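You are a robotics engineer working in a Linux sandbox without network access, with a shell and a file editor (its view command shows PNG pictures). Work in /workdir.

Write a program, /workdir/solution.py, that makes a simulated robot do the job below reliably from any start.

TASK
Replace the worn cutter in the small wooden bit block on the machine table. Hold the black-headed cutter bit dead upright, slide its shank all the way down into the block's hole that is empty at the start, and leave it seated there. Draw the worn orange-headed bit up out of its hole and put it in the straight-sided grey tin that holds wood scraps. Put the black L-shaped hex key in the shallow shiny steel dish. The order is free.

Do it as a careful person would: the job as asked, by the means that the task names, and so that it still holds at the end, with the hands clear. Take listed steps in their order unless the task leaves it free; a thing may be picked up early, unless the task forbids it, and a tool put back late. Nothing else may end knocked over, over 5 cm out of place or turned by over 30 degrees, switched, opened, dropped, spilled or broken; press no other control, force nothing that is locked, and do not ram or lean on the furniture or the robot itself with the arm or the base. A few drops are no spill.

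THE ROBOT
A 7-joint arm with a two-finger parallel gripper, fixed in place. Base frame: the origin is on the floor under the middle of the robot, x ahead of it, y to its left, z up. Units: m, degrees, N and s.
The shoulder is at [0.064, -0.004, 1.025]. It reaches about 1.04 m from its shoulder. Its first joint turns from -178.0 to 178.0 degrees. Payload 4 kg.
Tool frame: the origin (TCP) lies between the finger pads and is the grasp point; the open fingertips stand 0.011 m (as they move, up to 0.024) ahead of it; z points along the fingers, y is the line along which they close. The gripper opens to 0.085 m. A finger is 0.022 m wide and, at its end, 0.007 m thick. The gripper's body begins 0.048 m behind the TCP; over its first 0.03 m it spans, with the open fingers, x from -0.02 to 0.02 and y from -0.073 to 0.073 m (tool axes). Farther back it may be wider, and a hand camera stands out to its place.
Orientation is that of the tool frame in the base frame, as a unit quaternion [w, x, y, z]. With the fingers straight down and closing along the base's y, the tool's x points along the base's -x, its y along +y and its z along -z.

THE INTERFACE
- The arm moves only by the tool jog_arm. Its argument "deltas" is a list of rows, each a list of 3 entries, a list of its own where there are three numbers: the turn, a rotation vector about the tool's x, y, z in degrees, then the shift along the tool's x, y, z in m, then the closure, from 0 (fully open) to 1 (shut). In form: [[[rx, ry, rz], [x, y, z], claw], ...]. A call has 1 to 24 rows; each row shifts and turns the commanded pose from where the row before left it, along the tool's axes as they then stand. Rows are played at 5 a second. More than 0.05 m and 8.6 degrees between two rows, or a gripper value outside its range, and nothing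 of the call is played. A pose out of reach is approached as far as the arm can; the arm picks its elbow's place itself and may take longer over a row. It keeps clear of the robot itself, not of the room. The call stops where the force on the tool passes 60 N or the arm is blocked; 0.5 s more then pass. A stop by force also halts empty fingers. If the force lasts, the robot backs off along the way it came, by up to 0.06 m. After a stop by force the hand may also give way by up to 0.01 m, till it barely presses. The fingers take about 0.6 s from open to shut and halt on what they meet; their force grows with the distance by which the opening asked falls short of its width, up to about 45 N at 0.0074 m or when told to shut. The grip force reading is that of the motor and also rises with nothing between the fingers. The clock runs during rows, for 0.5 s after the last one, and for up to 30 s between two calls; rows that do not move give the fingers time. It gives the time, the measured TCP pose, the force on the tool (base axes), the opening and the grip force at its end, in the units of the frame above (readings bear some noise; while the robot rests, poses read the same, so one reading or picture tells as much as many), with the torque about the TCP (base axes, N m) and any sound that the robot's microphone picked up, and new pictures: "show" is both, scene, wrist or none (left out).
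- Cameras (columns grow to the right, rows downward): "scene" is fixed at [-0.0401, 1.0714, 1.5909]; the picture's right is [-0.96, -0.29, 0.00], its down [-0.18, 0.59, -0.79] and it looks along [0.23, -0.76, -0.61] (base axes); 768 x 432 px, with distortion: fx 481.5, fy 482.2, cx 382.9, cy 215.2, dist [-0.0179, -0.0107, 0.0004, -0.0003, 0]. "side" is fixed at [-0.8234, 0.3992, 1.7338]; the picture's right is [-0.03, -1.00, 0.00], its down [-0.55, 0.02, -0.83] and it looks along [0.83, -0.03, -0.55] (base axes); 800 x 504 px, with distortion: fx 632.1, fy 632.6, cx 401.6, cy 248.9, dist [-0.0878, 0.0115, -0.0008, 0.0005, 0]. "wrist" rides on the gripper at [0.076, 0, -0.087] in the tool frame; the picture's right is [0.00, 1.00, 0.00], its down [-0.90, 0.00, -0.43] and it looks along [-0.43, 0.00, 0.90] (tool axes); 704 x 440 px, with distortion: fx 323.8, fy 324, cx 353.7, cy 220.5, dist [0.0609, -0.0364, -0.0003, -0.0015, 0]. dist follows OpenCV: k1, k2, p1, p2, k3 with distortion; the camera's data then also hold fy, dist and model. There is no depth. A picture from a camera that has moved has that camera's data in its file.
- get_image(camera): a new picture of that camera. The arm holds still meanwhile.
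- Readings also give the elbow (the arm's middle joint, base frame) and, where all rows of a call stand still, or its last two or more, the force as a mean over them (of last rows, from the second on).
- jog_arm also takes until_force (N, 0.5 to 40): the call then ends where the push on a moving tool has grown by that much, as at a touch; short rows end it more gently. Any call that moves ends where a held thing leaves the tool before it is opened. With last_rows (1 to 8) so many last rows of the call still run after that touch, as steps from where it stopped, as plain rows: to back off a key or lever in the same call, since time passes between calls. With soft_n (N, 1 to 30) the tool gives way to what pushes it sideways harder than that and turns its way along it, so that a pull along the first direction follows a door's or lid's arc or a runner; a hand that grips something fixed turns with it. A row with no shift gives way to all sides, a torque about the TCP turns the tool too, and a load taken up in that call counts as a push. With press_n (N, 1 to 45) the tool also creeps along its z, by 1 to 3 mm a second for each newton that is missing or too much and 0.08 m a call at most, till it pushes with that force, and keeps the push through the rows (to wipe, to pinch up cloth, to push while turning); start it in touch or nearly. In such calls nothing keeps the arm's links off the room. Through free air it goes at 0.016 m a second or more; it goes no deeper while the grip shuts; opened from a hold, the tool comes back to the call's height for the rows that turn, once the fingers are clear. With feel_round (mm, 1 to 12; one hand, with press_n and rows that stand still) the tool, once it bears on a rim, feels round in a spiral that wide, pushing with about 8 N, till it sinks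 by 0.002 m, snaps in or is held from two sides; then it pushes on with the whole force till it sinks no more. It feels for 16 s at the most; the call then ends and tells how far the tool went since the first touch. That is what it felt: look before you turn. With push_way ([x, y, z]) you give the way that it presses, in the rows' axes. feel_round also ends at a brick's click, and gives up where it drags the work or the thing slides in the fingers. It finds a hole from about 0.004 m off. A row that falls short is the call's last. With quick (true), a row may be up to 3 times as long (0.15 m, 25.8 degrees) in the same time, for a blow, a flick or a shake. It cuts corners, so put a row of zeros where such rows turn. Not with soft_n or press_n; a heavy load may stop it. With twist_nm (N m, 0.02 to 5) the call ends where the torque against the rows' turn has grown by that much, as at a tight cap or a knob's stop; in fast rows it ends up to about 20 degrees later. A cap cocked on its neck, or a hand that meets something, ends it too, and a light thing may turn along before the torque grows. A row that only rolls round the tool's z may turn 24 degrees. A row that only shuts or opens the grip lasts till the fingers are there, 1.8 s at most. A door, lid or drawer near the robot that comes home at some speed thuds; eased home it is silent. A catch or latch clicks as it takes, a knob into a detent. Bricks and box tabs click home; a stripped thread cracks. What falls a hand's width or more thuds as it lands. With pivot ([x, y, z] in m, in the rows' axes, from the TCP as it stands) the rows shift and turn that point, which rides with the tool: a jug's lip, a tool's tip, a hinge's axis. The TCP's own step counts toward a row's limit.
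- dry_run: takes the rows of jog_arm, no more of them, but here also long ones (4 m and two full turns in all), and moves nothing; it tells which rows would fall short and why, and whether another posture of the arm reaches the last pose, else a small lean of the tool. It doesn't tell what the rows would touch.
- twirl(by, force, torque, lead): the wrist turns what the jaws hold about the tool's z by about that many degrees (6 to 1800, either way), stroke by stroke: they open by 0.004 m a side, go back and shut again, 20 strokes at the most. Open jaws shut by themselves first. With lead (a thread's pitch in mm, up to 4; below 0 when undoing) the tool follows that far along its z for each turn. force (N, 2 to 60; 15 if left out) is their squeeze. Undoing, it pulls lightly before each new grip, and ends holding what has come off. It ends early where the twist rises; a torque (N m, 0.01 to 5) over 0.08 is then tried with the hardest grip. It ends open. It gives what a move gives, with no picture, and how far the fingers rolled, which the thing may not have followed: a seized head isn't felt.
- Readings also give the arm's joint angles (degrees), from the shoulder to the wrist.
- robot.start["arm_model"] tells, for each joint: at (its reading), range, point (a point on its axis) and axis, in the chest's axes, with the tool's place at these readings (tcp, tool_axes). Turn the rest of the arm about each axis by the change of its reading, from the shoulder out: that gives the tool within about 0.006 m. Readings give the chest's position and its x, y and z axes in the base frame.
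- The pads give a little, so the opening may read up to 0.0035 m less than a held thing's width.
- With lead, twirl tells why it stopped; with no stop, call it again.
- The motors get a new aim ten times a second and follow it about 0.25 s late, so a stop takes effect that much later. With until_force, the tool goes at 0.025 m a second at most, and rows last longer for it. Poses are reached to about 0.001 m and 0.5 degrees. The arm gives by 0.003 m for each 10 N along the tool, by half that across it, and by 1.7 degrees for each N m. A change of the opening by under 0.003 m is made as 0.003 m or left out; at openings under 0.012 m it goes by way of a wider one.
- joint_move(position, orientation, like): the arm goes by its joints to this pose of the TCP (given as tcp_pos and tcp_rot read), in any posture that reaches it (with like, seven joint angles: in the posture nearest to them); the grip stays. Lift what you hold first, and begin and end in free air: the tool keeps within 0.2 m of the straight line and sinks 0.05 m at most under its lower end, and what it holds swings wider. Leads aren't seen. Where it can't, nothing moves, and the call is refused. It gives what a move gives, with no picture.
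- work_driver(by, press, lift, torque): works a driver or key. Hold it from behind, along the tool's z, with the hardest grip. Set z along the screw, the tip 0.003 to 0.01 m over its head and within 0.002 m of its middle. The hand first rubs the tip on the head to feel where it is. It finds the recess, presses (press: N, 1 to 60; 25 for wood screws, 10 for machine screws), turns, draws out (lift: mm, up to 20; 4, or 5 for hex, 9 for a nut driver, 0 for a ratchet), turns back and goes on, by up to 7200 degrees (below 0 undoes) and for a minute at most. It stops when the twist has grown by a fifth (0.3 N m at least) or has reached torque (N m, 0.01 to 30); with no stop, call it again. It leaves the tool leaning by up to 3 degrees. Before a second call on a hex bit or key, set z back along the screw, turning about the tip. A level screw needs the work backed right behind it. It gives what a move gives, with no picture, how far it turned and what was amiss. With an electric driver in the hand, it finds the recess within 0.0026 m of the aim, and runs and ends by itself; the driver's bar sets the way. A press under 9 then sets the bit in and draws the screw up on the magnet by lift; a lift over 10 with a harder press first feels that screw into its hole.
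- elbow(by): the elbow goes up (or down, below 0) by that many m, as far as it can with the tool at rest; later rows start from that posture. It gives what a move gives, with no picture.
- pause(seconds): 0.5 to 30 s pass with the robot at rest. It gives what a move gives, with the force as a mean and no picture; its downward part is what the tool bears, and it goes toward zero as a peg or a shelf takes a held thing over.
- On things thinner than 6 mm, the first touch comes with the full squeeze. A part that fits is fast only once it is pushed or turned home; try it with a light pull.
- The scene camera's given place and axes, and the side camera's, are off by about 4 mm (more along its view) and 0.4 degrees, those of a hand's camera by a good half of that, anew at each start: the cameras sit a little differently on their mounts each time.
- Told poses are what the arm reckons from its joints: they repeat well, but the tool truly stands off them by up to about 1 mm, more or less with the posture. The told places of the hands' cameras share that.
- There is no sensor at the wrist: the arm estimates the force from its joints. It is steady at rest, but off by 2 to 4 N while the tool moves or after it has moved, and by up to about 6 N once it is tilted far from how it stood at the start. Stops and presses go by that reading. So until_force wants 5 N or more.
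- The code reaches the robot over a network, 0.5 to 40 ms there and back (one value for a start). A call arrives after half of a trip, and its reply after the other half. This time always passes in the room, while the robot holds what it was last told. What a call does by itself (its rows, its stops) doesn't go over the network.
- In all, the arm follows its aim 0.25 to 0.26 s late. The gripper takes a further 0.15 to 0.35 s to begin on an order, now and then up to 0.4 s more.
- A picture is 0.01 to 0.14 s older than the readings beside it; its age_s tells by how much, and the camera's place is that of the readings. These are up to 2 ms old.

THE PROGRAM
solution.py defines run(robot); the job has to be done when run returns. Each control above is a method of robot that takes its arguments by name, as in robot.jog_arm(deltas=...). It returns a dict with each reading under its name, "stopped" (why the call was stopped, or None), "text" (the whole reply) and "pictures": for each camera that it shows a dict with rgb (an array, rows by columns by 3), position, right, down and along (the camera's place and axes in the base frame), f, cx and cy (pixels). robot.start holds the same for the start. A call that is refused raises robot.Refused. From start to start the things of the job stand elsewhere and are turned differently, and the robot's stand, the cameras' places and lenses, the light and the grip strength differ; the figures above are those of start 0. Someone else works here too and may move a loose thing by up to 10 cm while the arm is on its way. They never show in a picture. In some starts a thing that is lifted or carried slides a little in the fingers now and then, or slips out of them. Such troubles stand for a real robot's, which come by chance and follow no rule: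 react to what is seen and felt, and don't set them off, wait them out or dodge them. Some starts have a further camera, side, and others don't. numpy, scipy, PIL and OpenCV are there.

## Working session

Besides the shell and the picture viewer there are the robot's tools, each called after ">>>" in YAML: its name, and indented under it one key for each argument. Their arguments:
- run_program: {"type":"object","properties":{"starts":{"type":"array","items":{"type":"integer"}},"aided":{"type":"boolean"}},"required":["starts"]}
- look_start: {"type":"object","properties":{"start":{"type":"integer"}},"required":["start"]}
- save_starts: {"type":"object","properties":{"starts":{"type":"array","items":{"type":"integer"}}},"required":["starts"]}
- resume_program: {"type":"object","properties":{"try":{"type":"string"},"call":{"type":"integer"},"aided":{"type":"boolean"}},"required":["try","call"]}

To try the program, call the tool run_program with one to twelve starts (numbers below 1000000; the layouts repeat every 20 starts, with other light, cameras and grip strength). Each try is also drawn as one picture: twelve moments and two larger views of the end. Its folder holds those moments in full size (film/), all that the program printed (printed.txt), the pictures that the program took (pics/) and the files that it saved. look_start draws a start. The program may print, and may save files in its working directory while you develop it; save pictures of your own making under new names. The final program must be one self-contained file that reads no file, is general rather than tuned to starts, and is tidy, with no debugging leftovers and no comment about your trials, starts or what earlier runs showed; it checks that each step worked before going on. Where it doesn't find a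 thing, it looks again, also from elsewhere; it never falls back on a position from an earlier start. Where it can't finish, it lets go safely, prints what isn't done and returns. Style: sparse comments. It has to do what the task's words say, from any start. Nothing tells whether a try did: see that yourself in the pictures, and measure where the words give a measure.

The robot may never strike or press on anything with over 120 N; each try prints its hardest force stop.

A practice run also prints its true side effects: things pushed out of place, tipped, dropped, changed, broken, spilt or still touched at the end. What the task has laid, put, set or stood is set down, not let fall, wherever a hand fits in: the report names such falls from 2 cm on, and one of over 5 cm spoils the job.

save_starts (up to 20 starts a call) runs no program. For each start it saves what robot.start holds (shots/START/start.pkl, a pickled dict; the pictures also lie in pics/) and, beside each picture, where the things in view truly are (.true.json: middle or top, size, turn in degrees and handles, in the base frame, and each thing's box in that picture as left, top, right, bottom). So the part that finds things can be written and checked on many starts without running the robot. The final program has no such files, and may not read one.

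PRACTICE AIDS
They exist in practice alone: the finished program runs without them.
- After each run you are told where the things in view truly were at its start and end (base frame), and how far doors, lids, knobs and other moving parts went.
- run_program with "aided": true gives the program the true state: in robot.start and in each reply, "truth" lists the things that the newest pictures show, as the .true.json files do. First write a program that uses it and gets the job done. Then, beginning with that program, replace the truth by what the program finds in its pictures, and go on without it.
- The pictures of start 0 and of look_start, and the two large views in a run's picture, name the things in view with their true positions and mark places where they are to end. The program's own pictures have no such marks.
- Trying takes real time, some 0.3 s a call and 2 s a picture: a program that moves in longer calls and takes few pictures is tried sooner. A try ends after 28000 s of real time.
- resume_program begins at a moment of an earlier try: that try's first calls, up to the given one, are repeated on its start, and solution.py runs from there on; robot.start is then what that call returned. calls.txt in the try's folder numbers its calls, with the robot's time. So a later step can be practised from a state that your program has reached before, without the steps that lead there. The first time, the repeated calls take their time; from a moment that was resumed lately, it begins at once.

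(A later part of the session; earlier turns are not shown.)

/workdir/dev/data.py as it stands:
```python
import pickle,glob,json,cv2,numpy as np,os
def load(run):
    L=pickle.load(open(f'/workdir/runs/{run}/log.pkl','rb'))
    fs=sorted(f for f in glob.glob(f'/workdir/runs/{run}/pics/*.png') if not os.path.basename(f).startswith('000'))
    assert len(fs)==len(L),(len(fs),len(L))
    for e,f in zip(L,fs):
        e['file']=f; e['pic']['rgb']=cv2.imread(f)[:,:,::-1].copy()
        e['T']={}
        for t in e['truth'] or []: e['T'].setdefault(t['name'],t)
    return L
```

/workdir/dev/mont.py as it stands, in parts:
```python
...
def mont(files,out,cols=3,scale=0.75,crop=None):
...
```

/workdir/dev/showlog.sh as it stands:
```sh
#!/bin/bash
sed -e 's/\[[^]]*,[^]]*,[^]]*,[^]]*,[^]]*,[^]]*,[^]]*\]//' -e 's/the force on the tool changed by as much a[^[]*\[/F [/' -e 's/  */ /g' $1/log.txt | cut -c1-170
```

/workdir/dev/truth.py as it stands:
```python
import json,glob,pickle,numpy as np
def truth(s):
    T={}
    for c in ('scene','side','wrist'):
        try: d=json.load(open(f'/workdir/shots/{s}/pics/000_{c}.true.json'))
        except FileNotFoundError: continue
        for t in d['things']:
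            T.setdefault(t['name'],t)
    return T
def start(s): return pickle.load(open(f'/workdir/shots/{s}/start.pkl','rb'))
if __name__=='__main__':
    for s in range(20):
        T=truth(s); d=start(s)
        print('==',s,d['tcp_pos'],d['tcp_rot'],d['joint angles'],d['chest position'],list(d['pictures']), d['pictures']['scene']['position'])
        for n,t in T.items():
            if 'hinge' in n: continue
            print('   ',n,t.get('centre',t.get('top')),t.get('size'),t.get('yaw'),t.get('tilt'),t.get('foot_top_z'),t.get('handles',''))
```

```bash
cd /workdir
dev/showlog.sh runs/007_start7 | tail -22 | head -12; cd dev; python3 -c "
from data import *; from mont import mont
L=load('007_start7'); M=load('007_start5')
g=lambda L,t:[e['file'] for e in L if e['tag']==t]
mont(g(L,'leaned')+g(L,'released')+g(L,'fallen')[:1]+g(M,'fallen'),'m.jpg',2,.9)
"
```

```text
go [0.2313 0.4295 0.958 ] 45 0 err [-0.2 -0.6 29.2] [-0.2 -0.2 -0.1] stopped in row 5: F [-0.7, -1.4, 2.1] 0.0324 60.3 
 moved right-turning cup bit [0.234, 0.431, 0.959] -139.0 6
 moved right-turning cup bit [0.235, 0.437, 0.947] -141.0 13
go [0.2305 0.433 1. ] 45 0 err [ 0.2 0.2 -0.2] [-0. 0. 0.] [-1.1, -0.6, -0.3] 0.0324 74.2 
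go [0.232 0.433 0.992] 45 0 err [ 0.4 -0.5 0. ] [ 0.3 -0.2 -0.2] [-1.4, -0.6, 0.2] 0.0324 75.1 
go [0.232 0.433 0.97 ] 45 0 err [ 0.1 0.5 16.3] [-0. -0.3 0.3] stopped in row 5: F [-0.7, -0.1, -0.6] 0.0324 76.6 
go [0.2392 0.4406 0.9863] 45 0 err [-0.5 -0.5 0.3] [-0.1 0.4 0.1] [-1.7, -0.5, 1.7] 0.0324 78.2 
 moved right-turning cup bit [0.243, 0.444, 0.959] -140.0 14
go [0.238 0.44 0.9866] 45 0 err [0.8 0.1 0. ] [0. 0.1 0. ] [-1.0, -1.0, 1.1] 0.0324 79.1 
go [0.2388 0.4401 1.02 ] 45 0 err [-0.5 0.2 -0.4] [ 0.2 0.1 -0. ] [-0.9, -0.8, -0.3] 0.0324 81.0 
go [0.334 0.27 1.02 ] 135 0 err [-1. -0.5 0.9] [-0.2 -0.3 -0.5] [-1.6, -0.2, -0.3] 0.0324 84.5 
go [0.334 0.27 0.98 ] 135 55 err [ 0.3 0.3 -0.4] [0.1 0. 0.6] [3.5, 1.4, 1.0] 0.0324 87.1 
```

View /workdir/dev/m.jpg

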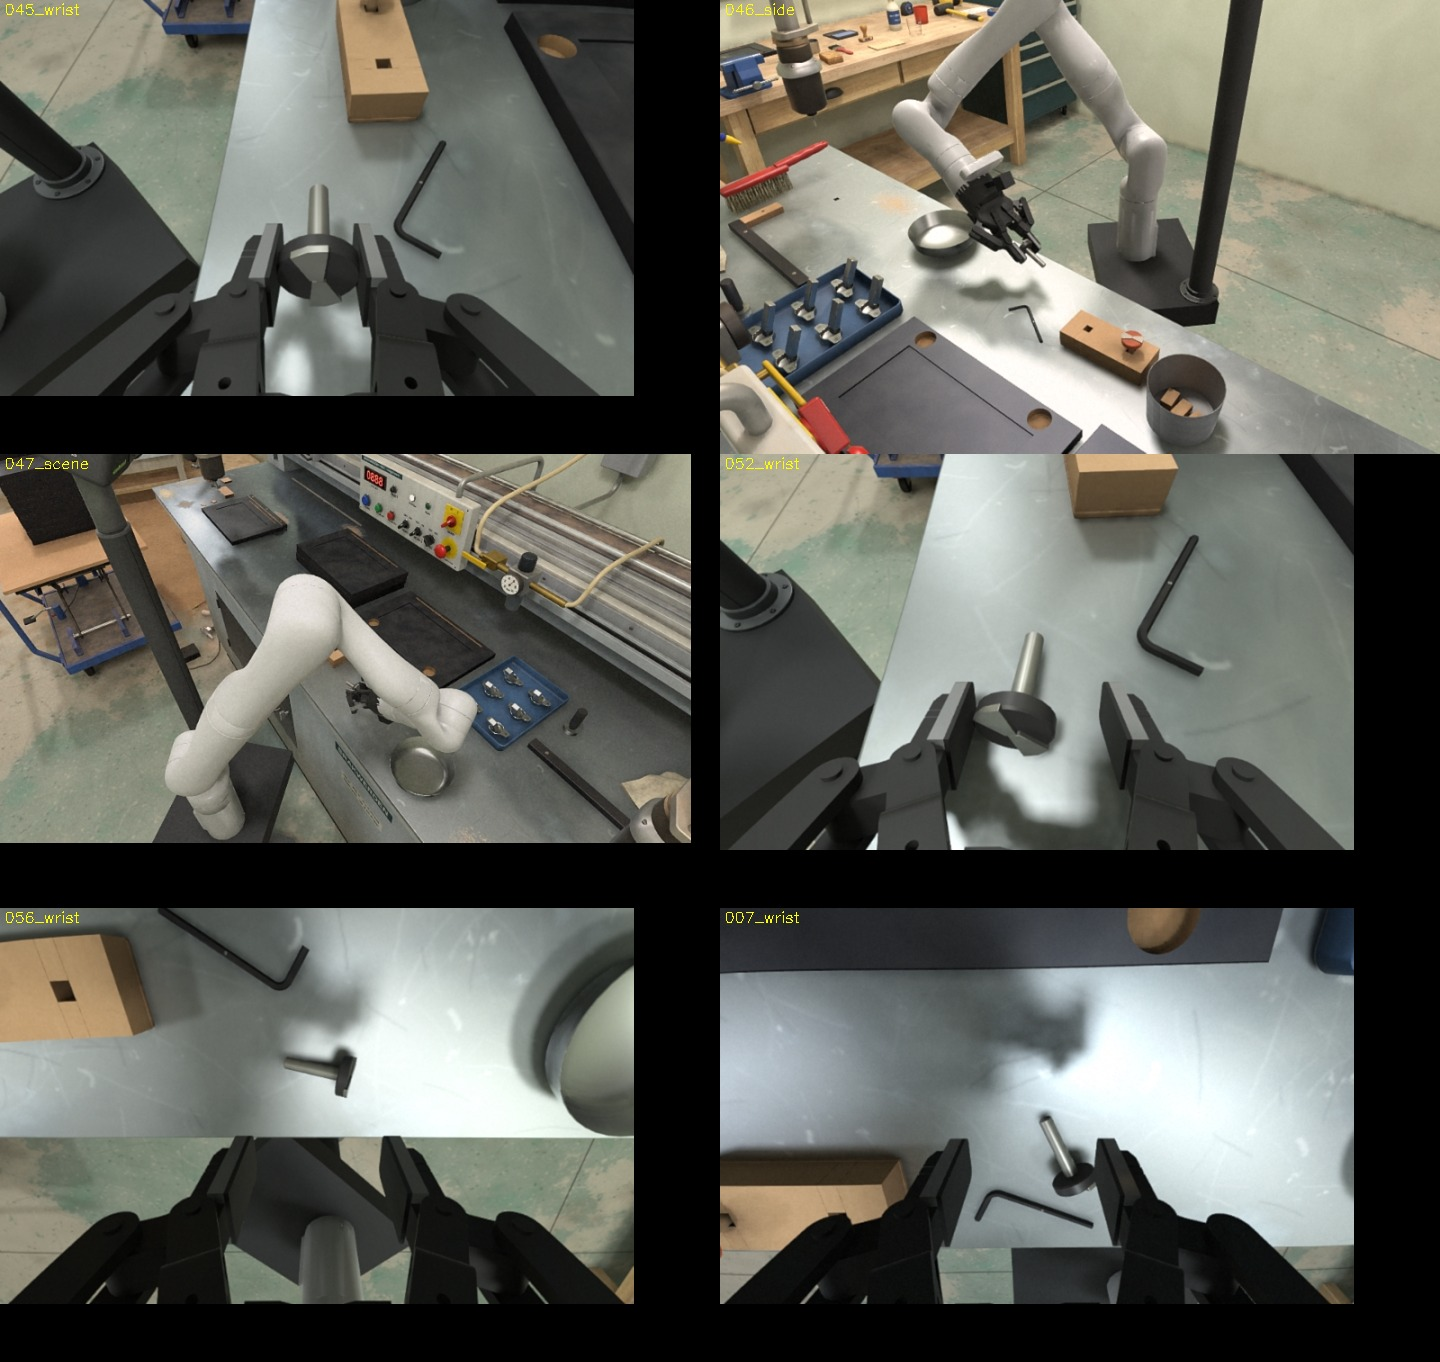

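```bash
cd /workdir
cd dev; python3 -c "
from truth import *
from scipy.spatial.transform import Rotation as Rot
for s in range(20):
    d=start(s); p=d['pictures']['wrist']; w,x,y,z=d['tcp_rot']; R=Rot.from_quat([x,y,z,w]).as_matrix()
    print(s,p['rgb'].shape[:2],p['f'],p['cx'],p['cy'],p['dist'][:2],p['model'],np.round(R.T@(p['position']-d['tcp_pos']),4),np.round(R.T@p['along'],3),int(p['rgb'].mean()))
"; cat ../runs/007_start7/pics/002_wrist.json 2>/dev/null | head -c 100
```

```text
0 (440, 704) 323.8 353.7 220.5 [ 0.0609 -0.0364] radial [ 0.0745  0.0006 -0.0862] [-0.431 -0.     0.902] 124
1 (440, 704) 323.8 353.7 220.5 [ 0.0609 -0.0364] radial [ 0.0768  0.0004 -0.0863] [-0.431 -0.001  0.902] 96
2 (440, 704) 323.8 353.7 220.5 [ 0.0609 -0.0364] radial [ 0.0754  0.0014 -0.0866] [-0.43  -0.     0.903] 136
3 (440, 704) 323.8 353.7 220.5 [ 0.0609 -0.0364] radial [ 0.0767  0.001  -0.0866] [-0.429 -0.001  0.903] 116
4 (440, 704) 323.8 353.7 220.5 [ 0.0609 -0.0364] radial [ 0.076  -0.0009 -0.0867] [-0.43   0.001  0.903] 137
5 (440, 704) 323.8 353.7 220.5 [ 0.0609 -0.0364] radial [ 0.0751 -0.0011 -0.0866] [-0.432 -0.     0.902] 91
6 (440, 704) 323.8 353.7 220.5 [ 0.0609 -0.0364] radial [ 0.0769  0.001  -0.0867] [-0.43  -0.001  0.903] 112
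7 (440, 704) 323.8 353.7 220.5 [ 0.0609 -0.0364] radial [ 0.0753  0.0011 -0.0863] [-0.433 -0.001  0.902] 96
8 (440, 704) 323.8 353.7 220.5 [ 0.0609 -0.0364] radial [ 0.0771  0.0005 -0.0867] [-0.429  0.001  0.903] 110
9 (440, 704) 323.8 353.7 220.5 [ 0.0609 -0.0364] radial [ 0.0759  0.0014 -0.0865] [-0.43   0.     0.903] 109
10 (440, 704) 323.8 353.7 220.5 [ 0.0609 -0.0364] radial [ 0.0747 -0.0006 -0.0868] [-0.43  -0.     0.903] 100
11 (440, 704) 323.8 353.7 220.5 [ 0.0609 -0.0364] radial [ 0.0747 -0.0003 -0.0864] [-0.431 -0.001  0.903] 140
12 (440, 704) 323.8 353.7 220.5 [ 0.0609 -0.0364] radial [ 0.0745 -0.0008 -0.0862] [-0.432 -0.001  0.902] 118
13 (440, 704) 323.8 353.7 220.5 [ 0.0609 -0.0364] radial [ 0.0765 -0.0002 -0.0869] [-0.428  0.001  0.904] 91
14 (440, 704) 323.8 353.7 220.5 [ 0.0609 -0.0364] radial [ 0.0742  0.0002 -0.0866] [-0.43  -0.     0.903] 109
15 (440, 704) 323.8 353.7 220.5 [ 0.0609 -0.0364] radial [ 0.0755 -0.001  -0.0862] [-0.432 -0.001  0.902] 100
16 (440, 704) 323.8 353.7 220.5 [ 0.0609 -0.0364] radial [ 0.0744 -0.0007 -0.0863] [-0.43  -0.001  0.903] 90
17 (440, 704) 323.8 353.7 220.5 [ 0.0609 -0.0364] radial [ 0.0751  0.0014 -0.0863] [-0.429  0.001  0.903] 114
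18 (440, 704) 323.8 353.7 220.5 [ 0.0609 -0.0364] radial [ 0.0746 -0.0003 -0.0867] [-0.432 -0.     0.902] 104
19 (440, 704) 323.8 353.7 220.5 [ 0.0609 -0.0364] radial [ 0.0764 -0.001  -0.0865] [-0.43  -0.     0.903] 120
```

```bash
cd /workdir/dev; cat > vision.py <<'E'
"""Replace the worn cutter in the bit block and put the hex key away."""
from dataclasses import dataclass

import cv2
import numpy as np
from scipy.spatial.transform import Rotation

UP = np.array([0.0, 0.0, 1.0])
TABLE = 0.900
HEAD_R, HEAD_HALF, SHANK_R, REACH = 0.0165, 0.0038, 0.005, 0.047  # REACH: head's middle to tip
BLOCK_L, BLOCK_W, BLOCK_H = 0.150, 0.060, 0.032
HOLE_AT, HOLE_W, HOLE_DEPTH = 0.040, 0.012, 0.026
TIN_R, TIN_H, DISH_R, DISH_H, FLOOR = 0.053, 0.070, 0.069, 0.036, 0.004
SCRAP_TOP = 0.016
KEY_LONG, KEY_SHORT, KEY_R = 0.092, 0.033, 0.0028
LYING = 76.0  # tilt of a bit that rests on its head's rim and its tip
BLACK, ORANGE = "black bit", "orange bit"
OUTWARD_RISE = {BLACK: np.array([1, 1, 1]) / 3, ORANGE: np.array([-1.0, 1.0, 0.0])}


# ---------------------------------------------------------------- geometry

def wrap(angle):
    return (angle + 180.0) % 360.0 - 180.0


def norm(v):
    return np.linalg.norm(v, axis=-1)


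def unit(v):
    return v / (norm(v)[..., None] + 1e-12)


def at(p, z):
    return np.array([p[0], p[1], z])


def flat(angle):
    a = np.radians(angle)
    return np.stack([np.cos(a), np.sin(a), 0 * a], -1)


def bearing(v):
    return float(np.degrees(np.arctan2(v[1], v[0])))


def pointing(heading, tilt):
    """Direction that is tilted from straight down toward a heading."""
    return flat(heading) * np.sin(np.radians(tilt)) - UP * np.cos(np.radians(tilt))


def attitude(yaw, lean):
    """Tool axes: the camera's side faces yaw, and the fingers lean toward it."""
    z, y = pointing(yaw, lean), flat(yaw - 90.0)
    return np.column_stack([np.cross(y, z), y, z])


def tip_reach(width):
    """How far the fingertips stand ahead of the TCP."""
    return np.sqrt(0.057 ** 2 - (width / 2 - 0.006) ** 2) - 0.033


def hand_slabs(width):
    """One half of the gripper as convex pieces, each a set of corners in tool axes."""
    w, tip = width / 2, tip_reach(width)
    pieces = [(0.0115, [(w, tip), (w + 0.008, tip), (w, tip - 0.039), (w + 0.008, tip - 0.039)]),
              (0.0140, [(w + 0.006, tip - 0.019), (w + 0.014, tip - 0.019),
                        (w + 0.001, tip - 0.048), (w + 0.025, tip - 0.040)]),
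              (0.0200, [(w + 0.001, tip - 0.043), (w + 0.028, tip - 0.035),
                        (0.006, -0.062), (0.062 + w / 4, -0.066)])]
    return [np.array([(s * x, y, z) for y, z in yz for s in (-1, 1)]) for x, yz in pieces]


# ---------------------------------------------------------------- pictures

class View:
    """A picture of the hand camera, read at points of the room."""

    def __init__(self, picture, tcp, axes, width):
        self.eye = np.asarray(picture["position"], float)
        self.axes = np.array([picture[k] for k in ("right", "down", "along")], float)
        self.f = np.array([picture["f"], picture.get("fy", picture["f"])])
        self.centre = np.array([picture["cx"], picture["cy"]])
        self.dist = np.asarray(picture.get("dist", np.zeros(5)), float)
        self.rgb = cv2.GaussianBlur(picture["rgb"].astype(np.float32), (0, 0), 0.7)
        self.log = np.log(self.rgb + 10)
        self.free = np.ones(self.rgb.shape[:2], np.float32)
        for slab in hand_slabs(width):
            for side in (1, -1):
                corners = self.pixels(tcp + (slab * [1, side, 1]) @ axes.T, limit=False)
                cv2.fillConvexPoly(self.free, cv2.convexHull(corners.astype(np.int32)), 0)
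        self.free = cv2.erode(self.free, np.ones((9, 9)), borderType=cv2.BORDER_CONSTANT, borderValue=0)
        self.level = float(np.median(self.log.mean(2)[self.free > 0]))

    def pixels(self, points, limit=True):
        q = (points - self.eye) @ self.axes.T
        x, y = (q[..., i] / np.maximum(q[..., 2], 1e-3) for i in (0, 1))
        r2 = x * x + y * y
        k1, k2, p1, p2, k3 = self.dist
        r = np.minimum(r2, 2.0)
        radial = 1 + r * (k1 + r * (k2 + r * k3))
        uv = np.stack([x * radial + 2 * p1 * x * y + p2 * (r + 2 * x * x),
                       y * radial + 2 * p2 * x * y + p1 * (r + 2 * y * y)], -1) * self.f + self.centre
        return np.where(r2[..., None] < 2.0, uv, -99.0) if limit else uv

    def read(self, image, points):
        uv = self.pixels(points).astype(np.float32).reshape(-1, 2)
        count = len(uv)
        uv = np.pad(uv, ((0, -count % 1024), (0, 0))).reshape(-1, 1024, 2)
        values = cv2.remap(image, uv, None, cv2.INTER_LINEAR)
        return values.reshape(-1, *image.shape[2:])[:count].reshape(points.shape[:-1] + image.shape[2:])

    def sees(self, points):
        return self.read(self.free, points) > 0.99

    def grain(self, point):
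        """Size of a pixel at this point."""
        return float(norm(point - self.eye) / self.f[0])

    def along_ray(self, point, z):
        return self.eye + (point - self.eye) * (z - self.eye[2]) / (point[2] - self.eye[2])


@dataclass
class Outline:
    points: np.ndarray
    tangents: np.ndarray
    outward: np.ndarray
    weight: np.ndarray  # 0 where hidden
    rise: np.ndarray  # colour change expected on the way out, zero where it may go either way

    def normals(self, view):
        n = unit(np.cross(self.points - view.eye, self.tangents))
        return n * np.where((n * self.outward).sum(-1) < 0, -1, 1)[:, None]


def outline(*parts):
    """Joins (points, tangents, outward, weight, rise) parts, each broadcast over its points."""
    def column(i, shape):
        return np.concatenate([np.broadcast_to(p[i], (len(p[0]),) + shape) for p in parts]).astype(float)
    return Outline(column(0, (3,)), column(1, (3,)), column(2, (3,)), column(3, ()), column(4, (3,)))


def match(views, shape, shifts=np.zeros((1, 3))):
    """How well the pictures show an outline (-1 to 1), for each shift of it."""
    total, seen, whole = np.zeros(len(shifts)), np.zeros(len(shifts)), 0.0
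    for view in views:
        o = shape(view)
        keep = o.weight > 0
        p = o.points[keep] + shifts[:, None]
        weight = view.sees(p) * o.weight[keep]
        if not weight.any():
            continue
        gap = max(1.3 * view.grain(o.points[0]), 0.0012)
        n, t, rise = gap * o.normals(view)[keep], gap * o.tangents[keep], o.rise[keep]
        across = view.read(view.log, p + n) - view.read(view.log, p - n)
        along = view.read(view.log, p + t) - view.read(view.log, p - t)
        value = np.where(rise.any(-1), np.tanh((across * rise).sum(-1) / 0.25),
                         np.tanh((norm(across) - 1.5 * norm(along)) / 0.2))
        total += (value * weight).sum(1)
        seen += weight.sum(1)
        whole = max(whole, o.weight.sum())
    return total / np.maximum(seen + 0.1 * whole, max(0.8 * whole, 1e-6))


def fit(views, shape, guess, spread, spans=(0.003, 0.002, 0.0012, 0.0012)):
    """Moves shape(parameters, view) onto the nearest edges; spread says how far each may be off."""
    guess, spread = np.array(guess, float), np.array(spread, float)
    x = guess.copy()
    for span in spans:
        rows, misses = [np.diag(1 / spread)], [(guess - x) / spread]
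        for view in views:
            o = shape(x, view)
            n, grain = o.normals(view), view.grain(o.points[0])
            count = int(max(span / grain, 2) * 2) + 1
            offsets = np.arange(-count - 1, count + 2) * grain / 2
            line = o.points[:, None] + offsets[:, None] * n[:, None]
            colour = sum(view.read(view.rgb, line + k * grain * o.tangents[:, None]) for k in (-1, 0, 1)) / 3
            slope = (colour[:, 2:] - colour[:, :-2]) / (colour.mean(1, keepdims=True) + 15)
            strength = np.where(o.rise.any(-1)[:, None], (slope * o.rise[:, None]).sum(-1), norm(slope) / 1.7)
            inner = strength[:, 1:-1]
            peaks = (inner >= strength[:, :-2]) & (inner > strength[:, 2:]) & (inner > 0.015)
            rank = peaks * np.sqrt(np.abs(inner)) * np.exp(-0.5 * (offsets[2:-2] / offsets[-1]) ** 2)
            i, k = np.arange(len(n)), rank.argmax(1) + 1
            a, b, c = strength[i, k - 1], strength[i, k], strength[i, k + 1]
            miss = offsets[k + 1] + grain / 4 * (a - c) / np.minimum(a - 2 * b + c, -1e-6)
            weight = o.weight * peaks.any(1) * view.sees(o.points) * np.clip(b / 0.05, 0, 1)
            miss = np.where(weight > 0, miss, 0)
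            weight = np.sqrt(weight / (1 + (miss / max(span / 2.5, grain / 2)) ** 2)) / grain
            moves = [((shape(x + d, view).points - o.points) * n).sum(-1) / d.sum()
                     for d in np.diag(spread * 1e-3)]
            rows.append(np.column_stack(moves) * weight[:, None])
            misses.append(miss * weight)
        x += np.linalg.lstsq(np.vstack(rows), np.concatenate(misses), rcond=None)[0]
    return x


def grid(middle, half, step, z):
    ticks = np.arange(-round(half / step), round(half / step) + 1) * step
    x, y = np.meshgrid(middle[0] + ticks, middle[1] + ticks)
    return np.dstack([x, y, np.full_like(x, z)])


def from_above(views, points, measure):
    """Mean over the views of measure(colours on this level grid, view), and how many saw each point."""
    total, count = 0.0, 0.0
    for view in views:
        seen = view.sees(points)
        colours = np.where(seen[..., None], view.read(view.log, points), np.float32(view.level))
        seen = cv2.erode(seen.astype(np.float32), np.ones((3, 3)))
        total, count = total + measure(colours, view) * seen, count + seen
    return (total / (count + 0.3)).astype(np.float32), count


def peaks(score, radius, count, least):
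    top = cv2.dilate(score, np.ones((2 * radius + 1, 2 * radius + 1)))
    found = np.argwhere((score >= top) & (score > least))
    return [tuple(i) for i in sorted(found, key=lambda i: -score[tuple(i)])[:count]]


def disc(size):
    return cv2.getStructuringElement(cv2.MORPH_ELLIPSE, (int(size) | 1, int(size) | 1))


def darkness(colours, size, view):
    """How much darker than bright surroundings each spot of up to this size is (0 to 1)."""
    grey = colours.mean(2)
    around = cv2.morphologyEx(grey, cv2.MORPH_CLOSE, disc(size))
    return np.clip((around - grey) / 0.5, 0, 1) * np.clip((around - view.level + 0.8) / 0.3, 0, 1)


def woodiness(colours, view=None):
    return np.clip((colours[..., 0] - colours[..., 2] - 0.2) / 0.25, 0, 1)


def orangeness(colours, view=None):
    return np.clip((colours[..., 0] - colours[..., 1] - 0.42) / 0.15, 0, 1)


# ---------------------------------------------------------------- things

@dataclass
class Bit:
    head: np.ndarray
    axis: np.ndarray  # from the head to the tip
    score: float = 0.0

    @property
    def place(self):
        return self.head

    @property
    def tip(self):
        return self.head + REACH * self.axis

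    @property
    def tilt(self):
        return float(np.degrees(np.arccos(np.clip(-self.axis[2], -1, 1))))

    def shape(self, view, kind, floor=0.0):
        a, to_eye = self.axis, view.eye - self.head
        height = to_eye @ a
        toward = unit(to_eye - height * a)
        side, apart = np.cross(a, toward), max(to_eye @ toward, 1e-6)

        def around(radius, station, angles):
            out = np.outer(np.cos(angles), toward) + np.outer(np.sin(angles), side)
            return self.head + np.reshape(station, (-1, 1)) * a + radius * out, out

        def rim(radius, station, end, count, rise):
            angles = (np.arange(count) + 0.5) * 2 * np.pi / count
            points, out = around(radius, station, angles)
            shown = (end * (height - station) > 0) != (np.cos(angles) > radius / apart)
            return points, np.cross(a, out), out + end * a, shown, rise

        def flanks(radius, stations, rise):
            angle = np.arccos(min(radius / apart, 1.0))
            points, out = around(radius, np.tile(stations, 2), np.repeat([angle, -angle], len(stations)))
            return points, a, out, np.clip(2 * (apart - radius) / norm(to_eye), 0, 1), rise

        rise = OUTWARD_RISE[kind]
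        head = [rim(HEAD_R, -HEAD_HALF, -1, 36, rise), rim(HEAD_R, HEAD_HALF, 1, 36, rise),
                flanks(HEAD_R, [-0.0015, 0.0015], rise)]
        shank = [rim(SHANK_R, REACH, 1, 20, 0), flanks(SHANK_R, np.linspace(0.007, REACH - 0.001, 14), 0)]
        o = outline(*head, *shank)
        rays = view.eye - o.points
        for station in (-HEAD_HALF, HEAD_HALF):
            middle = self.head + station * a
            t = (middle - o.points) @ a / (rays @ a + 1e-9)
            behind = (t > 0) & (t < 1) & (norm(o.points + t[:, None] * rays - middle) < HEAD_R + 0.001)
            o.weight[behind & ~o.rise.any(1)] = 0
        o.weight[o.points[:, 2] < floor] = 0
        return o


@dataclass
class Block:
    place: np.ndarray  # middle of its top
    yaw: float  # toward the hole that was empty at the start
    score: float = 0.0

    def hole(self, end):
        return self.place + end * HOLE_AT * flat(self.yaw)

    def covers(self, points, margin=0.0):
        d = points - self.place
        return ((np.abs(d @ flat(self.yaw)) < BLOCK_L / 2 + margin)
                & (np.abs(d @ flat(self.yaw + 90)) < BLOCK_W / 2 + margin))

    def shape(self, view, holes=(), edges=1.0):
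        def frame(middle, length, width, count, weight, rise):
            parts = []
            for turn in (0, 90, 180, 270):
                out, along = flat(self.yaw + turn), flat(self.yaw + turn + 90)
                far, long = (width, length) if turn % 180 else (length, width)
                points = middle + out * far / 2 + np.outer(np.linspace(-0.38, 0.38, count) * long, along)
                facing = edges and (view.eye - points[0]) @ out > 0 and length > HOLE_W
                parts.append((points, along, out, weight * (0.2 if facing else 1),
                              np.ones(3) / -3 if facing else rise))
            return parts
        parts = frame(self.place, BLOCK_L, BLOCK_W, 14, edges, np.array([-1.0, 0.0, 1.0]))
        for end in holes:
            parts += frame(self.hole(end), HOLE_W, HOLE_W, 7, 1.0, np.ones(3) / 3)
        return outline(*parts)


@dataclass
class Round:
    place: np.ndarray  # middle of its rim
    radius: float
    score: float = 0.0

    def shape(self, view):
        out = flat(np.arange(0.0, 360.0, 5.0))
        return outline((self.place + self.radius * out, np.cross(UP, out), out, 1.0, 0))


@dataclass
class Key:
    corner: np.ndarray
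    yaw: float  # along the long arm
    hand: int  # side of the short arm
    score: float = 0.0

    def point(self, along, across):
        return (self.corner + np.multiply.outer(along, flat(self.yaw))
                + np.multiply.outer(across, flat(self.yaw + 90 * self.hand)))

    @property
    def place(self):
        return self.point(KEY_LONG / 2, KEY_SHORT / 2)

    def shape(self, view):
        parts, rise = [], np.ones(3) / 3
        for length, count, along, out in ((KEY_LONG, 16, flat(self.yaw), flat(self.yaw + 90)),
                                          (KEY_SHORT, 6, flat(self.yaw + 90 * self.hand), flat(self.yaw))):
            line = self.corner + np.outer(np.linspace(0.011, length - 0.002, count), along)
            parts += [(line + s * KEY_R * out, along, s * out, 1.0, rise) for s in (-1, 1)]
            parts.append((self.corner + length * along + np.outer([-0.001, 0.001], out), out, along, 2.0, rise))
        return outline(*parts)


def best(found, least):
    return max((t for t in found if t.score > least), key=lambda t: t.score, default=None)


def find_block(views, middle, half):
    step = 0.004
    points = grid(middle, half, step, TABLE + BLOCK_H)
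    wood, _ = from_above(views, points, woodiness)
    window, yaws, scores = grid((0, 0), 0.1, step, 0), np.arange(0.0, 180.0, 5.0), []
    for yaw in yaws:
        inside, near, around = (Block(np.zeros(3), yaw).covers(window, m) for m in (0, 0.004, 0.02))
        kernel = inside / inside.sum() - (around & ~near) / (around & ~near).sum()
        scores.append(cv2.filter2D(wood, -1, kernel.astype(np.float32), borderType=cv2.BORDER_CONSTANT))
    scores, found = np.array(scores), []
    for i in peaks(scores.max(0), 15, 3, 0.2):
        x = [*points[i], yaws[scores[:, i[0], i[1]].argmax()]]
        x = fit(views, lambda x, v: Block(x[:3], x[3]).shape(v), x, [0.02, 0.02, 0.003, 10],
                (0.010, 0.007, 0.004, 0.002, 0.0012))
        block = Block(x[:3], x[3])
        block.score = min(match(views, block.shape)[0], 1.5 * scores[:, i[0], i[1]].max())
        found.append(block)
    return best(found, 0.35)


def find_round(views, middle, half, radius, height):
    step = 0.002
    points = grid(middle, half + radius, step, TABLE + height)

    def grain_direction(colours, view):
        gx, gy = (cv2.Sobel(colours, -1, *d, scale=0.125) for d in ((1, 0), (0, 1)))
        xx, yy, xy = (cv2.GaussianBlur(v.mean(2), (0, 0), 0.8) for v in (gx * gx, gy * gy, gx * gy))
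        return np.array([xx - yy, 2 * xy]) / (xx + yy + 0.02 ** 2)

    field, _ = from_above(views, points, grain_direction)
    window = grid((0, 0), radius + 0.004, step, 0)
    ring = np.exp(-0.5 * ((norm(window) - radius) / 0.0012) ** 2)
    angle = 2 * np.arctan2(window[..., 1], window[..., 0])
    score = sum(cv2.filter2D(f, -1, (k * ring / ring.sum()).astype(np.float32), borderType=cv2.BORDER_CONSTANT)
                for f, k in zip(field, (np.cos(angle), np.sin(angle))))
    found = []
    for i in peaks(score, 15, 4, 0.15):
        x = fit(views, lambda x, v: Round(x, radius).shape(v), points[i], [0.005, 0.005, 0.002])
        thing = Round(x, radius)
        thing.score = (score[i] + match(views, thing.shape)[0]) / 2
        found.append(thing)
    return best(found, 0.25)


def find_key(views, middle, half, floor=TABLE):
    step, pad = 0.002, 55
    points = grid(middle, half + 0.05, step, floor + KEY_R)
    thin, _ = from_above(views, points, lambda colours, view: darkness(colours, 0.014 / step, view))
    corners = np.argwhere(cv2.dilate(thin, disc(3)) > 0.4)
    if not len(corners):
        return None
    padded = np.pad(thin, pad)
    long, short = np.linspace(0.006, KEY_LONG - 0.003, 14), np.linspace(0.006, KEY_SHORT - 0.003, 6)
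    arms = [(long, 0 * long), (0 * short, short), (long, 0 * long - 0.008), (long[1:], 0 * long[1:] + 0.008),
            (np.array([KEY_LONG + 0.006, 0, -0.008, 0]), np.array([0, KEY_SHORT + 0.006, 0, -0.008]))]
    score, pose = np.zeros_like(thin), np.zeros(thin.shape + (2,))
    for hand in (-1, 1):
        for yaw in np.arange(0.0, 360.0, 3.0):
            means = []
            for along, across in arms:
                d = np.round(Key(np.zeros(3), yaw, hand).point(along, across) / step).astype(int) + pad
                means.append(padded[corners[:, :1] + d[:, 1], corners[:, 1:] + d[:, 0]].mean(1))
            value = 0.65 * means[0] + 0.35 * means[1] - 0.4 * sum(means[2:])
            better = value > score[tuple(corners.T)]
            score[tuple(corners[better].T)], pose[tuple(corners[better].T)] = value[better], (yaw, hand)
    found = []
    for i in peaks(score, 10, 4, 0.2):
        yaw, hand = pose[i]
        x = fit(views, lambda x, v: Key(x[:3], x[3], hand).shape(v), [*points[i], yaw], [0.005, 0.005, 0.001, 5])
        key = Key(x[:3], x[3], hand)
        key.score = (score[i] + match(views, key.shape)[0]) / 2
        found.append(key)
    return best(found, 0.4)


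def fit_bit(views, kind, bit, spread, floor=0.0, **options):
    """spread: in x, y, z, then in degrees across and along the plane of the bit's tilt."""
    across = flat(bearing(bit.axis) + 90)
    along = np.cross(across, bit.axis)

    def made(x):
        return Bit(x[:3], unit(bit.axis + np.radians(x[3]) * across + np.radians(x[4]) * along))

    result = made(fit(views, lambda x, v: made(x).shape(v, kind, floor), [*bit.head, 0, 0], spread, **options))
    result.score = match(views, lambda v: result.shape(v, kind, floor))[0]
    return result


def find_bit(views, middle, half, kind, floor_at=lambda p: TABLE):
    """A bit in any of the ways it can rest: upright, lying, propped up or on its head."""
    step, found = 0.002, []

    def blob(colours, view):
        return orangeness(colours) if kind == ORANGE else darkness(colours, 0.05 / step, view)

    for level in (TABLE + 0.05, TABLE + 0.014):
        points = grid(middle, half, step, level)
        heads = cv2.GaussianBlur(from_above(views, points, blob)[0], (0, 0), 0.007 / step)
        for i in peaks(heads, 8, 6, 0.2):
            near = [v for v in views if v.sees(points[i][None])[0]]
            near = sorted(near, key=lambda v: v.grain(points[i]))[:3]
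            if not near:
                continue
            floor, tried = floor_at(points[i]), []
            poses = [(0, 0.0, REACH), (0, 180.0, 0.007)]
            poses += [(h, LYING, HEAD_R) for h in range(0, 360, 10)]
            poses += [(h, 115.0, HEAD_R) for h in range(0, 360, 15)]
            for heading, tilt, height in poses:
                if abs(floor + height - level) > 0.025:
                    continue
                bit = Bit(near[0].along_ray(points[i], floor + height), pointing(heading, tilt))
                shifts = grid((0, 0), 0.012 if tilt % 180 == 0 else 0.008, step, 0).reshape(-1, 3)
                scores = match(near, lambda v: bit.shape(v, kind), shifts)
                tried.append(Bit(bit.head + shifts[scores.argmax()], bit.axis, scores.max()))
            for bit in sorted(tried, key=lambda b: -b.score)[:3]:
                if bit.score > 0.2:
                    turn = [0.3, 0.3] if bit.tilt % 180 < 1 else [10, 1 if bit.tilt < 90 else 10]
                    found.append(fit_bit(near, kind, bit, [0.005, 0.005, 0.001, *turn]))
                    found[-1].score -= 0.06 * (90 < bit.tilt < 179)
    return best(found, 0.35)
E
cat > draw.py <<'E'
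from vision import *
from data import *
def V(e): return View(e['pic'],e['p'],e['R'],e['width'])
def overlay(v,shapes,zoom=1,crop=None,mask=False):
    im=np.clip(v.rgb[:,:,::-1],0,255).astype(np.uint8).copy()
    if mask: im[v.free==0]=im[v.free==0]//2+np.uint8([0,0,60])
    im=cv2.resize(im,None,fx=zoom,fy=zoom,interpolation=cv2.INTER_CUBIC)
    for o in shapes:
        for u,w in zip(v.pixels(o.points),o.weight):
            if w>0: cv2.circle(im,tuple(np.round((u+.5)*zoom-.5).astype(int)),1,(0,255,0),-1)
    if crop is not None:
        c,h=crop; c=((v.pixels(c)+.5)*zoom).astype(int); im=cv2.copyMakeBorder(im,h+999,h+999,h+999,h+999,0)[c[1]+999:c[1]+999+2*h,c[0]+999:c[0]+999+2*h]
    return im
NB,NO,NH,NT,NK,ND='right-turning cup bit','left-turning cup bit','right hole of the bit block','scrap tin','hex key','screw dish'
E
cat > t1.py <<'E'
from draw import *; from mont import mont; import time,truth,sys
np.set_printoptions(precision=1,suppress=True)
for run in sys.argv[1:]:
    L=load(run); T=truth.truth(int(run.split('start')[1])%20)
    vs=[V(e) for e in L if e['tag']=='survey'][:5]
    M,Hf=(.32,.2),.62
    out=[]
    for n,f,c in (('block',lambda:find_block(vs,M,Hf),(np.add(T[NH]['top'],T[NO]['centre'])/2)),('tin',lambda:find_round(vs,M,Hf,TIN_R,TIN_H),T[NT]['centre']),('dish',lambda:find_round(vs,M,Hf,DISH_R,DISH_H),T[ND]['centre']),('key',lambda:find_key(vs,M,Hf),T[NK]['centre']),('bit',lambda:find_bit(vs,M,Hf,BLACK),T[NB]['centre'])):
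        t=time.time(); r=f()
        out.append(f'{n} '+('None' if r is None else f'{(r.place[:2]-c[:2])*1000} z{r.place[2]:.4f} s{r.score:.2f}')+f' {time.time()-t:.1f}s')
    print(run,' | '.join(out))
E
python3 t1.py 005_start1 005_start2 005_start3 005_start4
python3 -c "
from draw import *; from mont import mont
L=load('005_start1')
mont([overlay(V(e),[],mask=True) for e in L if e['tag'] in ('block','inhand','key gripped','pregrip')][:6],'m.jpg',3,.65)"
```

```text
005_start1 block [-0.9  0.8] z0.9334 s0.81 0.4s | tin [-3.2  1.9] z0.9692 s0.69 0.6s | dish [-0.4  0.6] z0.9368 s0.77 0.6s | key [ 0.3 -0.2] z0.9025 s0.94 0.7s | bit [-96.7 367.9] z0.9164 s0.57 3.2s
005_start2 block [0.1 1.7] z0.9344 s0.69 0.3s | tin [ -26.4 -729.2] z0.9696 s0.35 0.5s | dish [0.6 1.3] z0.9377 s0.70 0.6s | key [-0.6  0.7] z0.9037 s0.93 0.7s | bit [244.4 146.6] z0.9167 s0.49 3.8s
005_start3 block [3.9 0.2] z0.9332 s0.72 0.3s | tin [3.6 3. ] z0.9707 s0.70 0.5s | dish [ 2.5 -3.9] z0.9377 s0.74 0.5s | key [ 4.1 -2.3] z0.9026 s0.87 0.8s | bit [  98.8 -387.5] z0.9070 s0.44 3.8s
005_start4 block [ 3.6 -0.9] z0.9326 s0.69 0.3s | tin [ 3.3 -0.5] z0.9693 s0.78 0.5s | dish [ 2.9 -3.7] z0.9367 s0.79 0.6s | key [ 1.3 -2. ] z0.9018 s0.92 0.9s | bit [  41.1 -171.2] z0.9074 s0.38 3.7s
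```

View /workdir/dev/m.jpg

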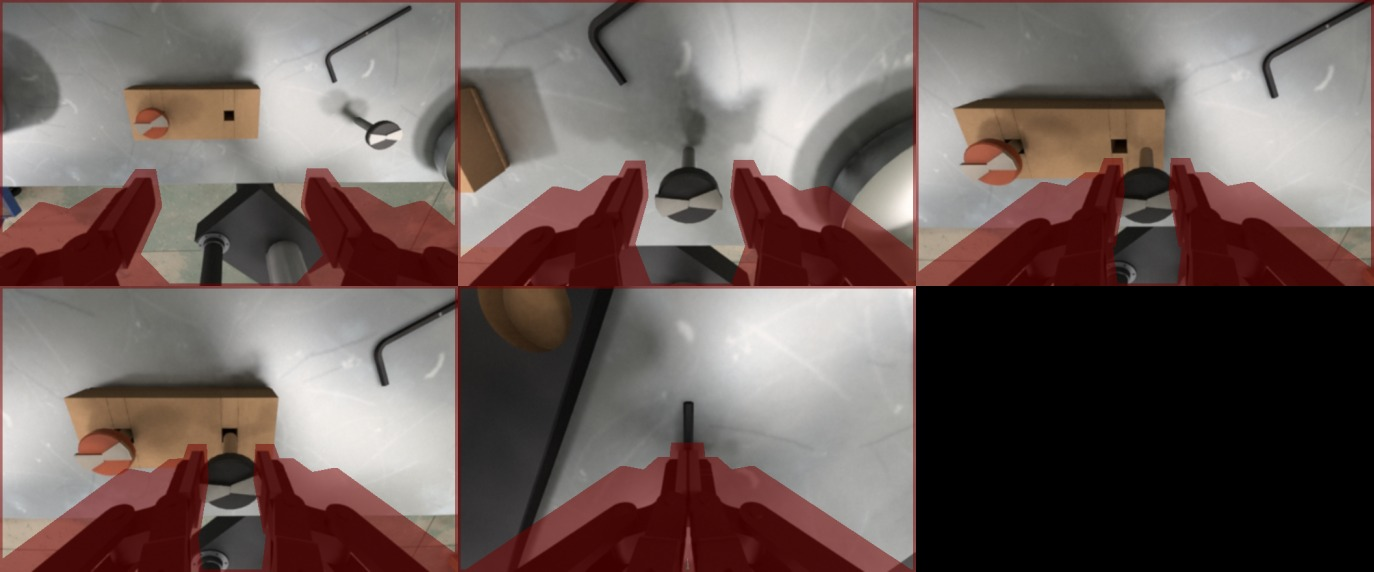

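```bash
cd /workdir/dev; cat > t2.py <<'E'
from draw import *; from mont import mont
np.set_printoptions(precision=1,suppress=True)
ims=[]
for run in ('005_start1','005_start2','005_start3','005_start4'):
    L=load(run)
    b=np.array(L[5]['T'].get(NB,L[6]['T'].get(NB))['centre'])
    vs=[V(e) for e in L if e['tag']=='survey']
    near=sorted([v for v in vs if v.sees(b[None])[0]],key=lambda v:v.grain(b))[:3]
    bit=fit_bit(near,BLACK,Bit(at(b,.947),-UP),[.005,.005,.003,.3,.3])
    print(run,(bit.head-at(b,.947))*1000,bit.score,[match([v],lambda v:bit.shape(v,BLACK)) for v in near])
    for v in (near*3)[:2]: ims.append(overlay(v,[bit.shape(v,BLACK)],5,(bit.head,130)))
    for tag in ('bit','pregrip','inhand'):
        e=[e for e in L if e['tag']==tag][0]; v=V(e); c=np.array(e['T'][NB]['centre'])+[0,0,.02]
        if tag=='inhand' and run=='005_start3': ims.append(ims[0]*0); continue
        bit=fit_bit([v],BLACK,Bit(c,-UP),[.005,.005,.003,.3,.3],spans=(.005,.003,.002,.001,.001))
        print('   ',tag,(bit.head-c)*1000,round(bit.score,2))
        ims.append(overlay(v,[bit.shape(v,BLACK)],3 if tag=='bit' else 2,(bit.head+.005*bit.axis,130)))
mont(ims,'m.jpg',5,1)
E
python3 t2.py
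```

```text
005_start1 [-0.4  1.1  2.7] 0.7251028022985758 [array([0.6]), array([0.6]), array([0.8])]
    bit [-0.9  0.6 -0.9] 0.64
    pregrip [-0.9  0.6  2.1] 0.64
    inhand [-1.5  1.   2.1] 0.86
005_start2 [-0.1  1.8  4. ] 0.6800647247919313 [array([0.6]), array([0.8]), array([0.5])]
    bit [-0.4  1.   0.5] 0.72
    pregrip [-0.6  0.7  2.9] 0.63
    inhand [-0.2  0.6  3.2] 0.8
005_start3 [ 2.2 -1.5  1.9] 0.5610802515263302 [array([0.6]), array([0.4])]
    bit [ 1.7 -2.   0.1] 0.53
    pregrip [ 0.7 -2.   2.3] 0.44
005_start4 [ 2.6 -2.8  1.3] 0.580076853789278 [array([0.5]), array([0.6]), array([0.6])]
    bit [ 1.7 -3.1  0.5] 0.71
    pregrip [ 0.5 -2.9  1.5] 0.6
    inhand [ 1.1 -2.7  1.1] 0.74
```

View /workdir/dev/m.jpg

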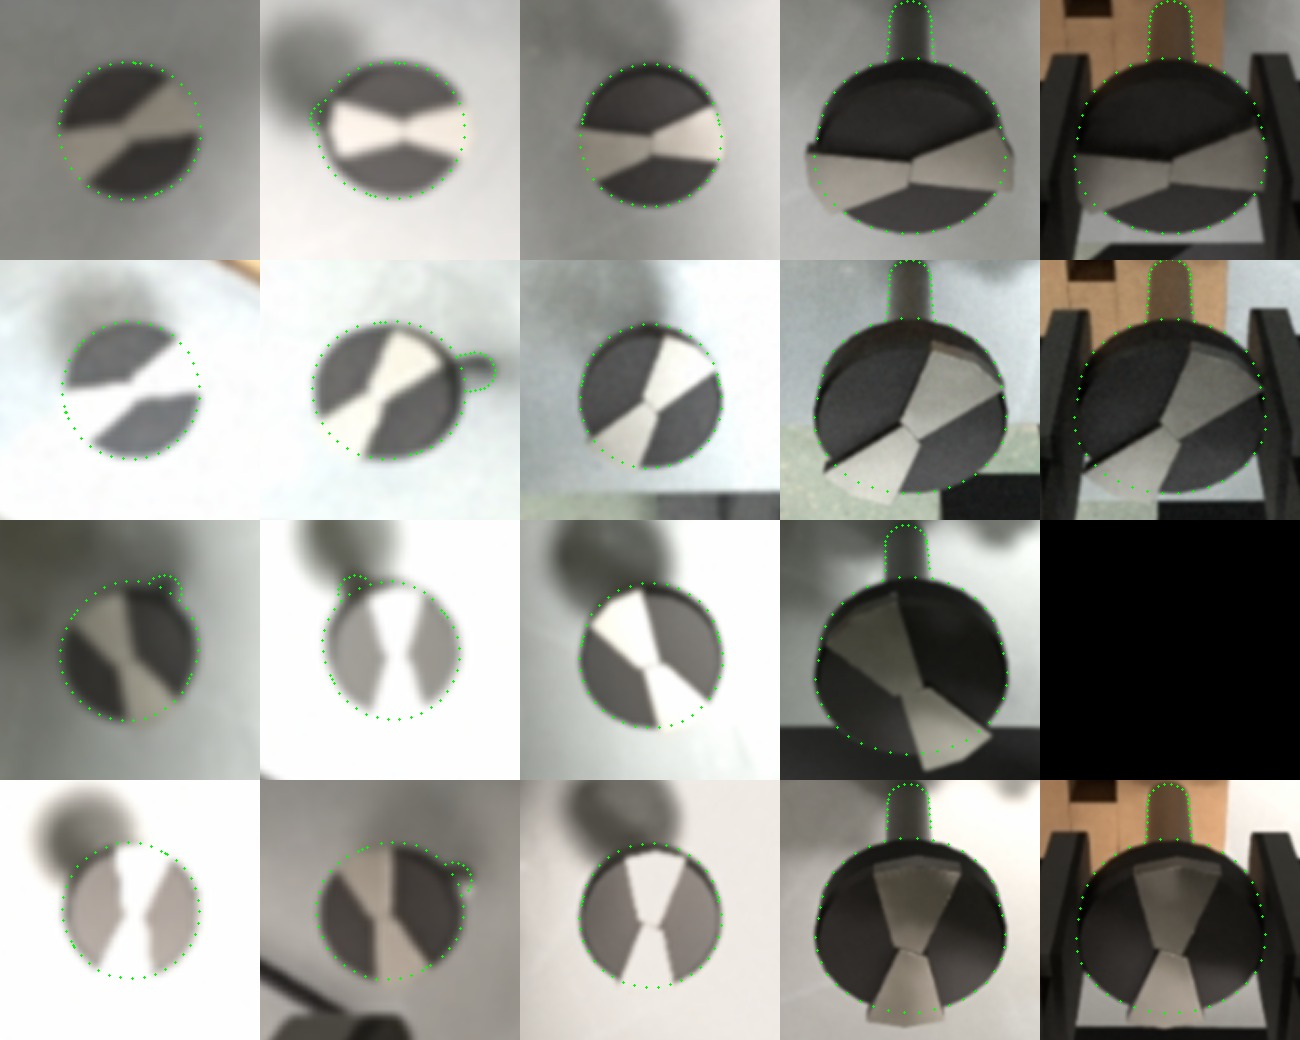

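```bash
cd /workdir/dev; cat > t3.py <<'E'
from draw import *; from mont import mont
import vision as W
np.set_printoptions(precision=2,suppress=True)
ims=[]
def dims(vs,bit,free,spans=(.003,.002,.001,.001,.001)):
    across=flat(bearing(bit.axis)+90); along=np.cross(across,bit.axis)
    def sh(x,v):
        W.HEAD_R,W.HEAD_HALF,W.SHANK_R,W.REACH=x[5:]
        return Bit(x[:3],unit(bit.axis+np.radians(x[3])*across+np.radians(x[4])*along)).shape(v,BLACK)
    x=fit(vs,sh,[*bit.head,0,0,.0165,.0038,.005,.047],[.005,.005,.003,*free,.001,.002,.001,.003],spans)
    for v in vs[:4]: ims.append(overlay(v,[sh(x,v)],int(round(v.grain(x[:3])/.00017)),(x[:3]+.018*bit.axis,170)))
    b=Bit(x[:3],unit(bit.axis+np.radians(x[3])*across+np.radians(x[4])*along))
    print(x[2]*1000,b.tip[2]*1000,b.tilt,x[5:]*1000)
    W.HEAD_R,W.HEAD_HALF,W.SHANK_R,W.REACH=.0165,.0038,.005,.047
L=load('007_start7'); vs=[V(e) for e in L if e['tag']=='fallen']
b=find_bit(vs[:3],(.312,.285),.08,BLACK); print(b,b.tilt); dims(vs[:3]+[V(e) for e in L if e['tag']=='released'][:0],b,[10,10])
L=load('007_start5'); vs=[V(e) for e in L if e['tag']=='fallen']
b=find_bit(vs,(.463,.156),.08,BLACK); print(b,b.tilt); dims(vs,b,[10,10])
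for run in ('005_start1','005_start2','005_start4'):
    L=load(run); vs=[V(e) for e in L if e['tag'] in('block','bit','pregrip')]
    b=np.array(L[7]['T'][NB]['centre']); b=fit_bit(vs,BLACK,Bit(at(b,.948),-UP),[.005,.005,.003,.3,.3],spans=(.005,.003))
    dims(vs,b,[.3,.3]); bl=find_block([V(e) for e in L if e['tag'] in('block','inhand')],L[5]['T'][NH]['top'],.1); print('  block z',bl.place[2]*1000)
mont(ims[:8],'m.jpg',4,1)
E
python3 t3.py
```

```text
Bit(head=array([0.32, 0.27, 0.92]), axis=array([-0.51,  0.83, -0.25]), score=np.float64(0.5988307628433297)) 75.46325474191906
910.8078044362131 900.3376780462003 77.4055147341743 [16.17  3.74  5.35 48.02]
Bit(head=array([0.44, 0.15, 0.92]), axis=array([ 0.86,  0.45, -0.26]), score=np.float64(0.728458468893657)) 74.96948107922759
915.8955183146351 906.608245340177 78.73952303975801 [16.27  2.87  4.94 47.56]
951.2949230300771 902.2943565498122 0.8593470247370094 [16.29  3.23  4.37 49.01]
  block z 933.168658250284
952.3329833004749 904.3563481108883 0.9956526911225619 [16.26  3.16  4.53 47.98]
  block z 933.6515056023213
951.512733077909 903.3936948661085 0.806787210332987 [16.24  3.06  4.71 48.12]
  block z 932.334198287917
```

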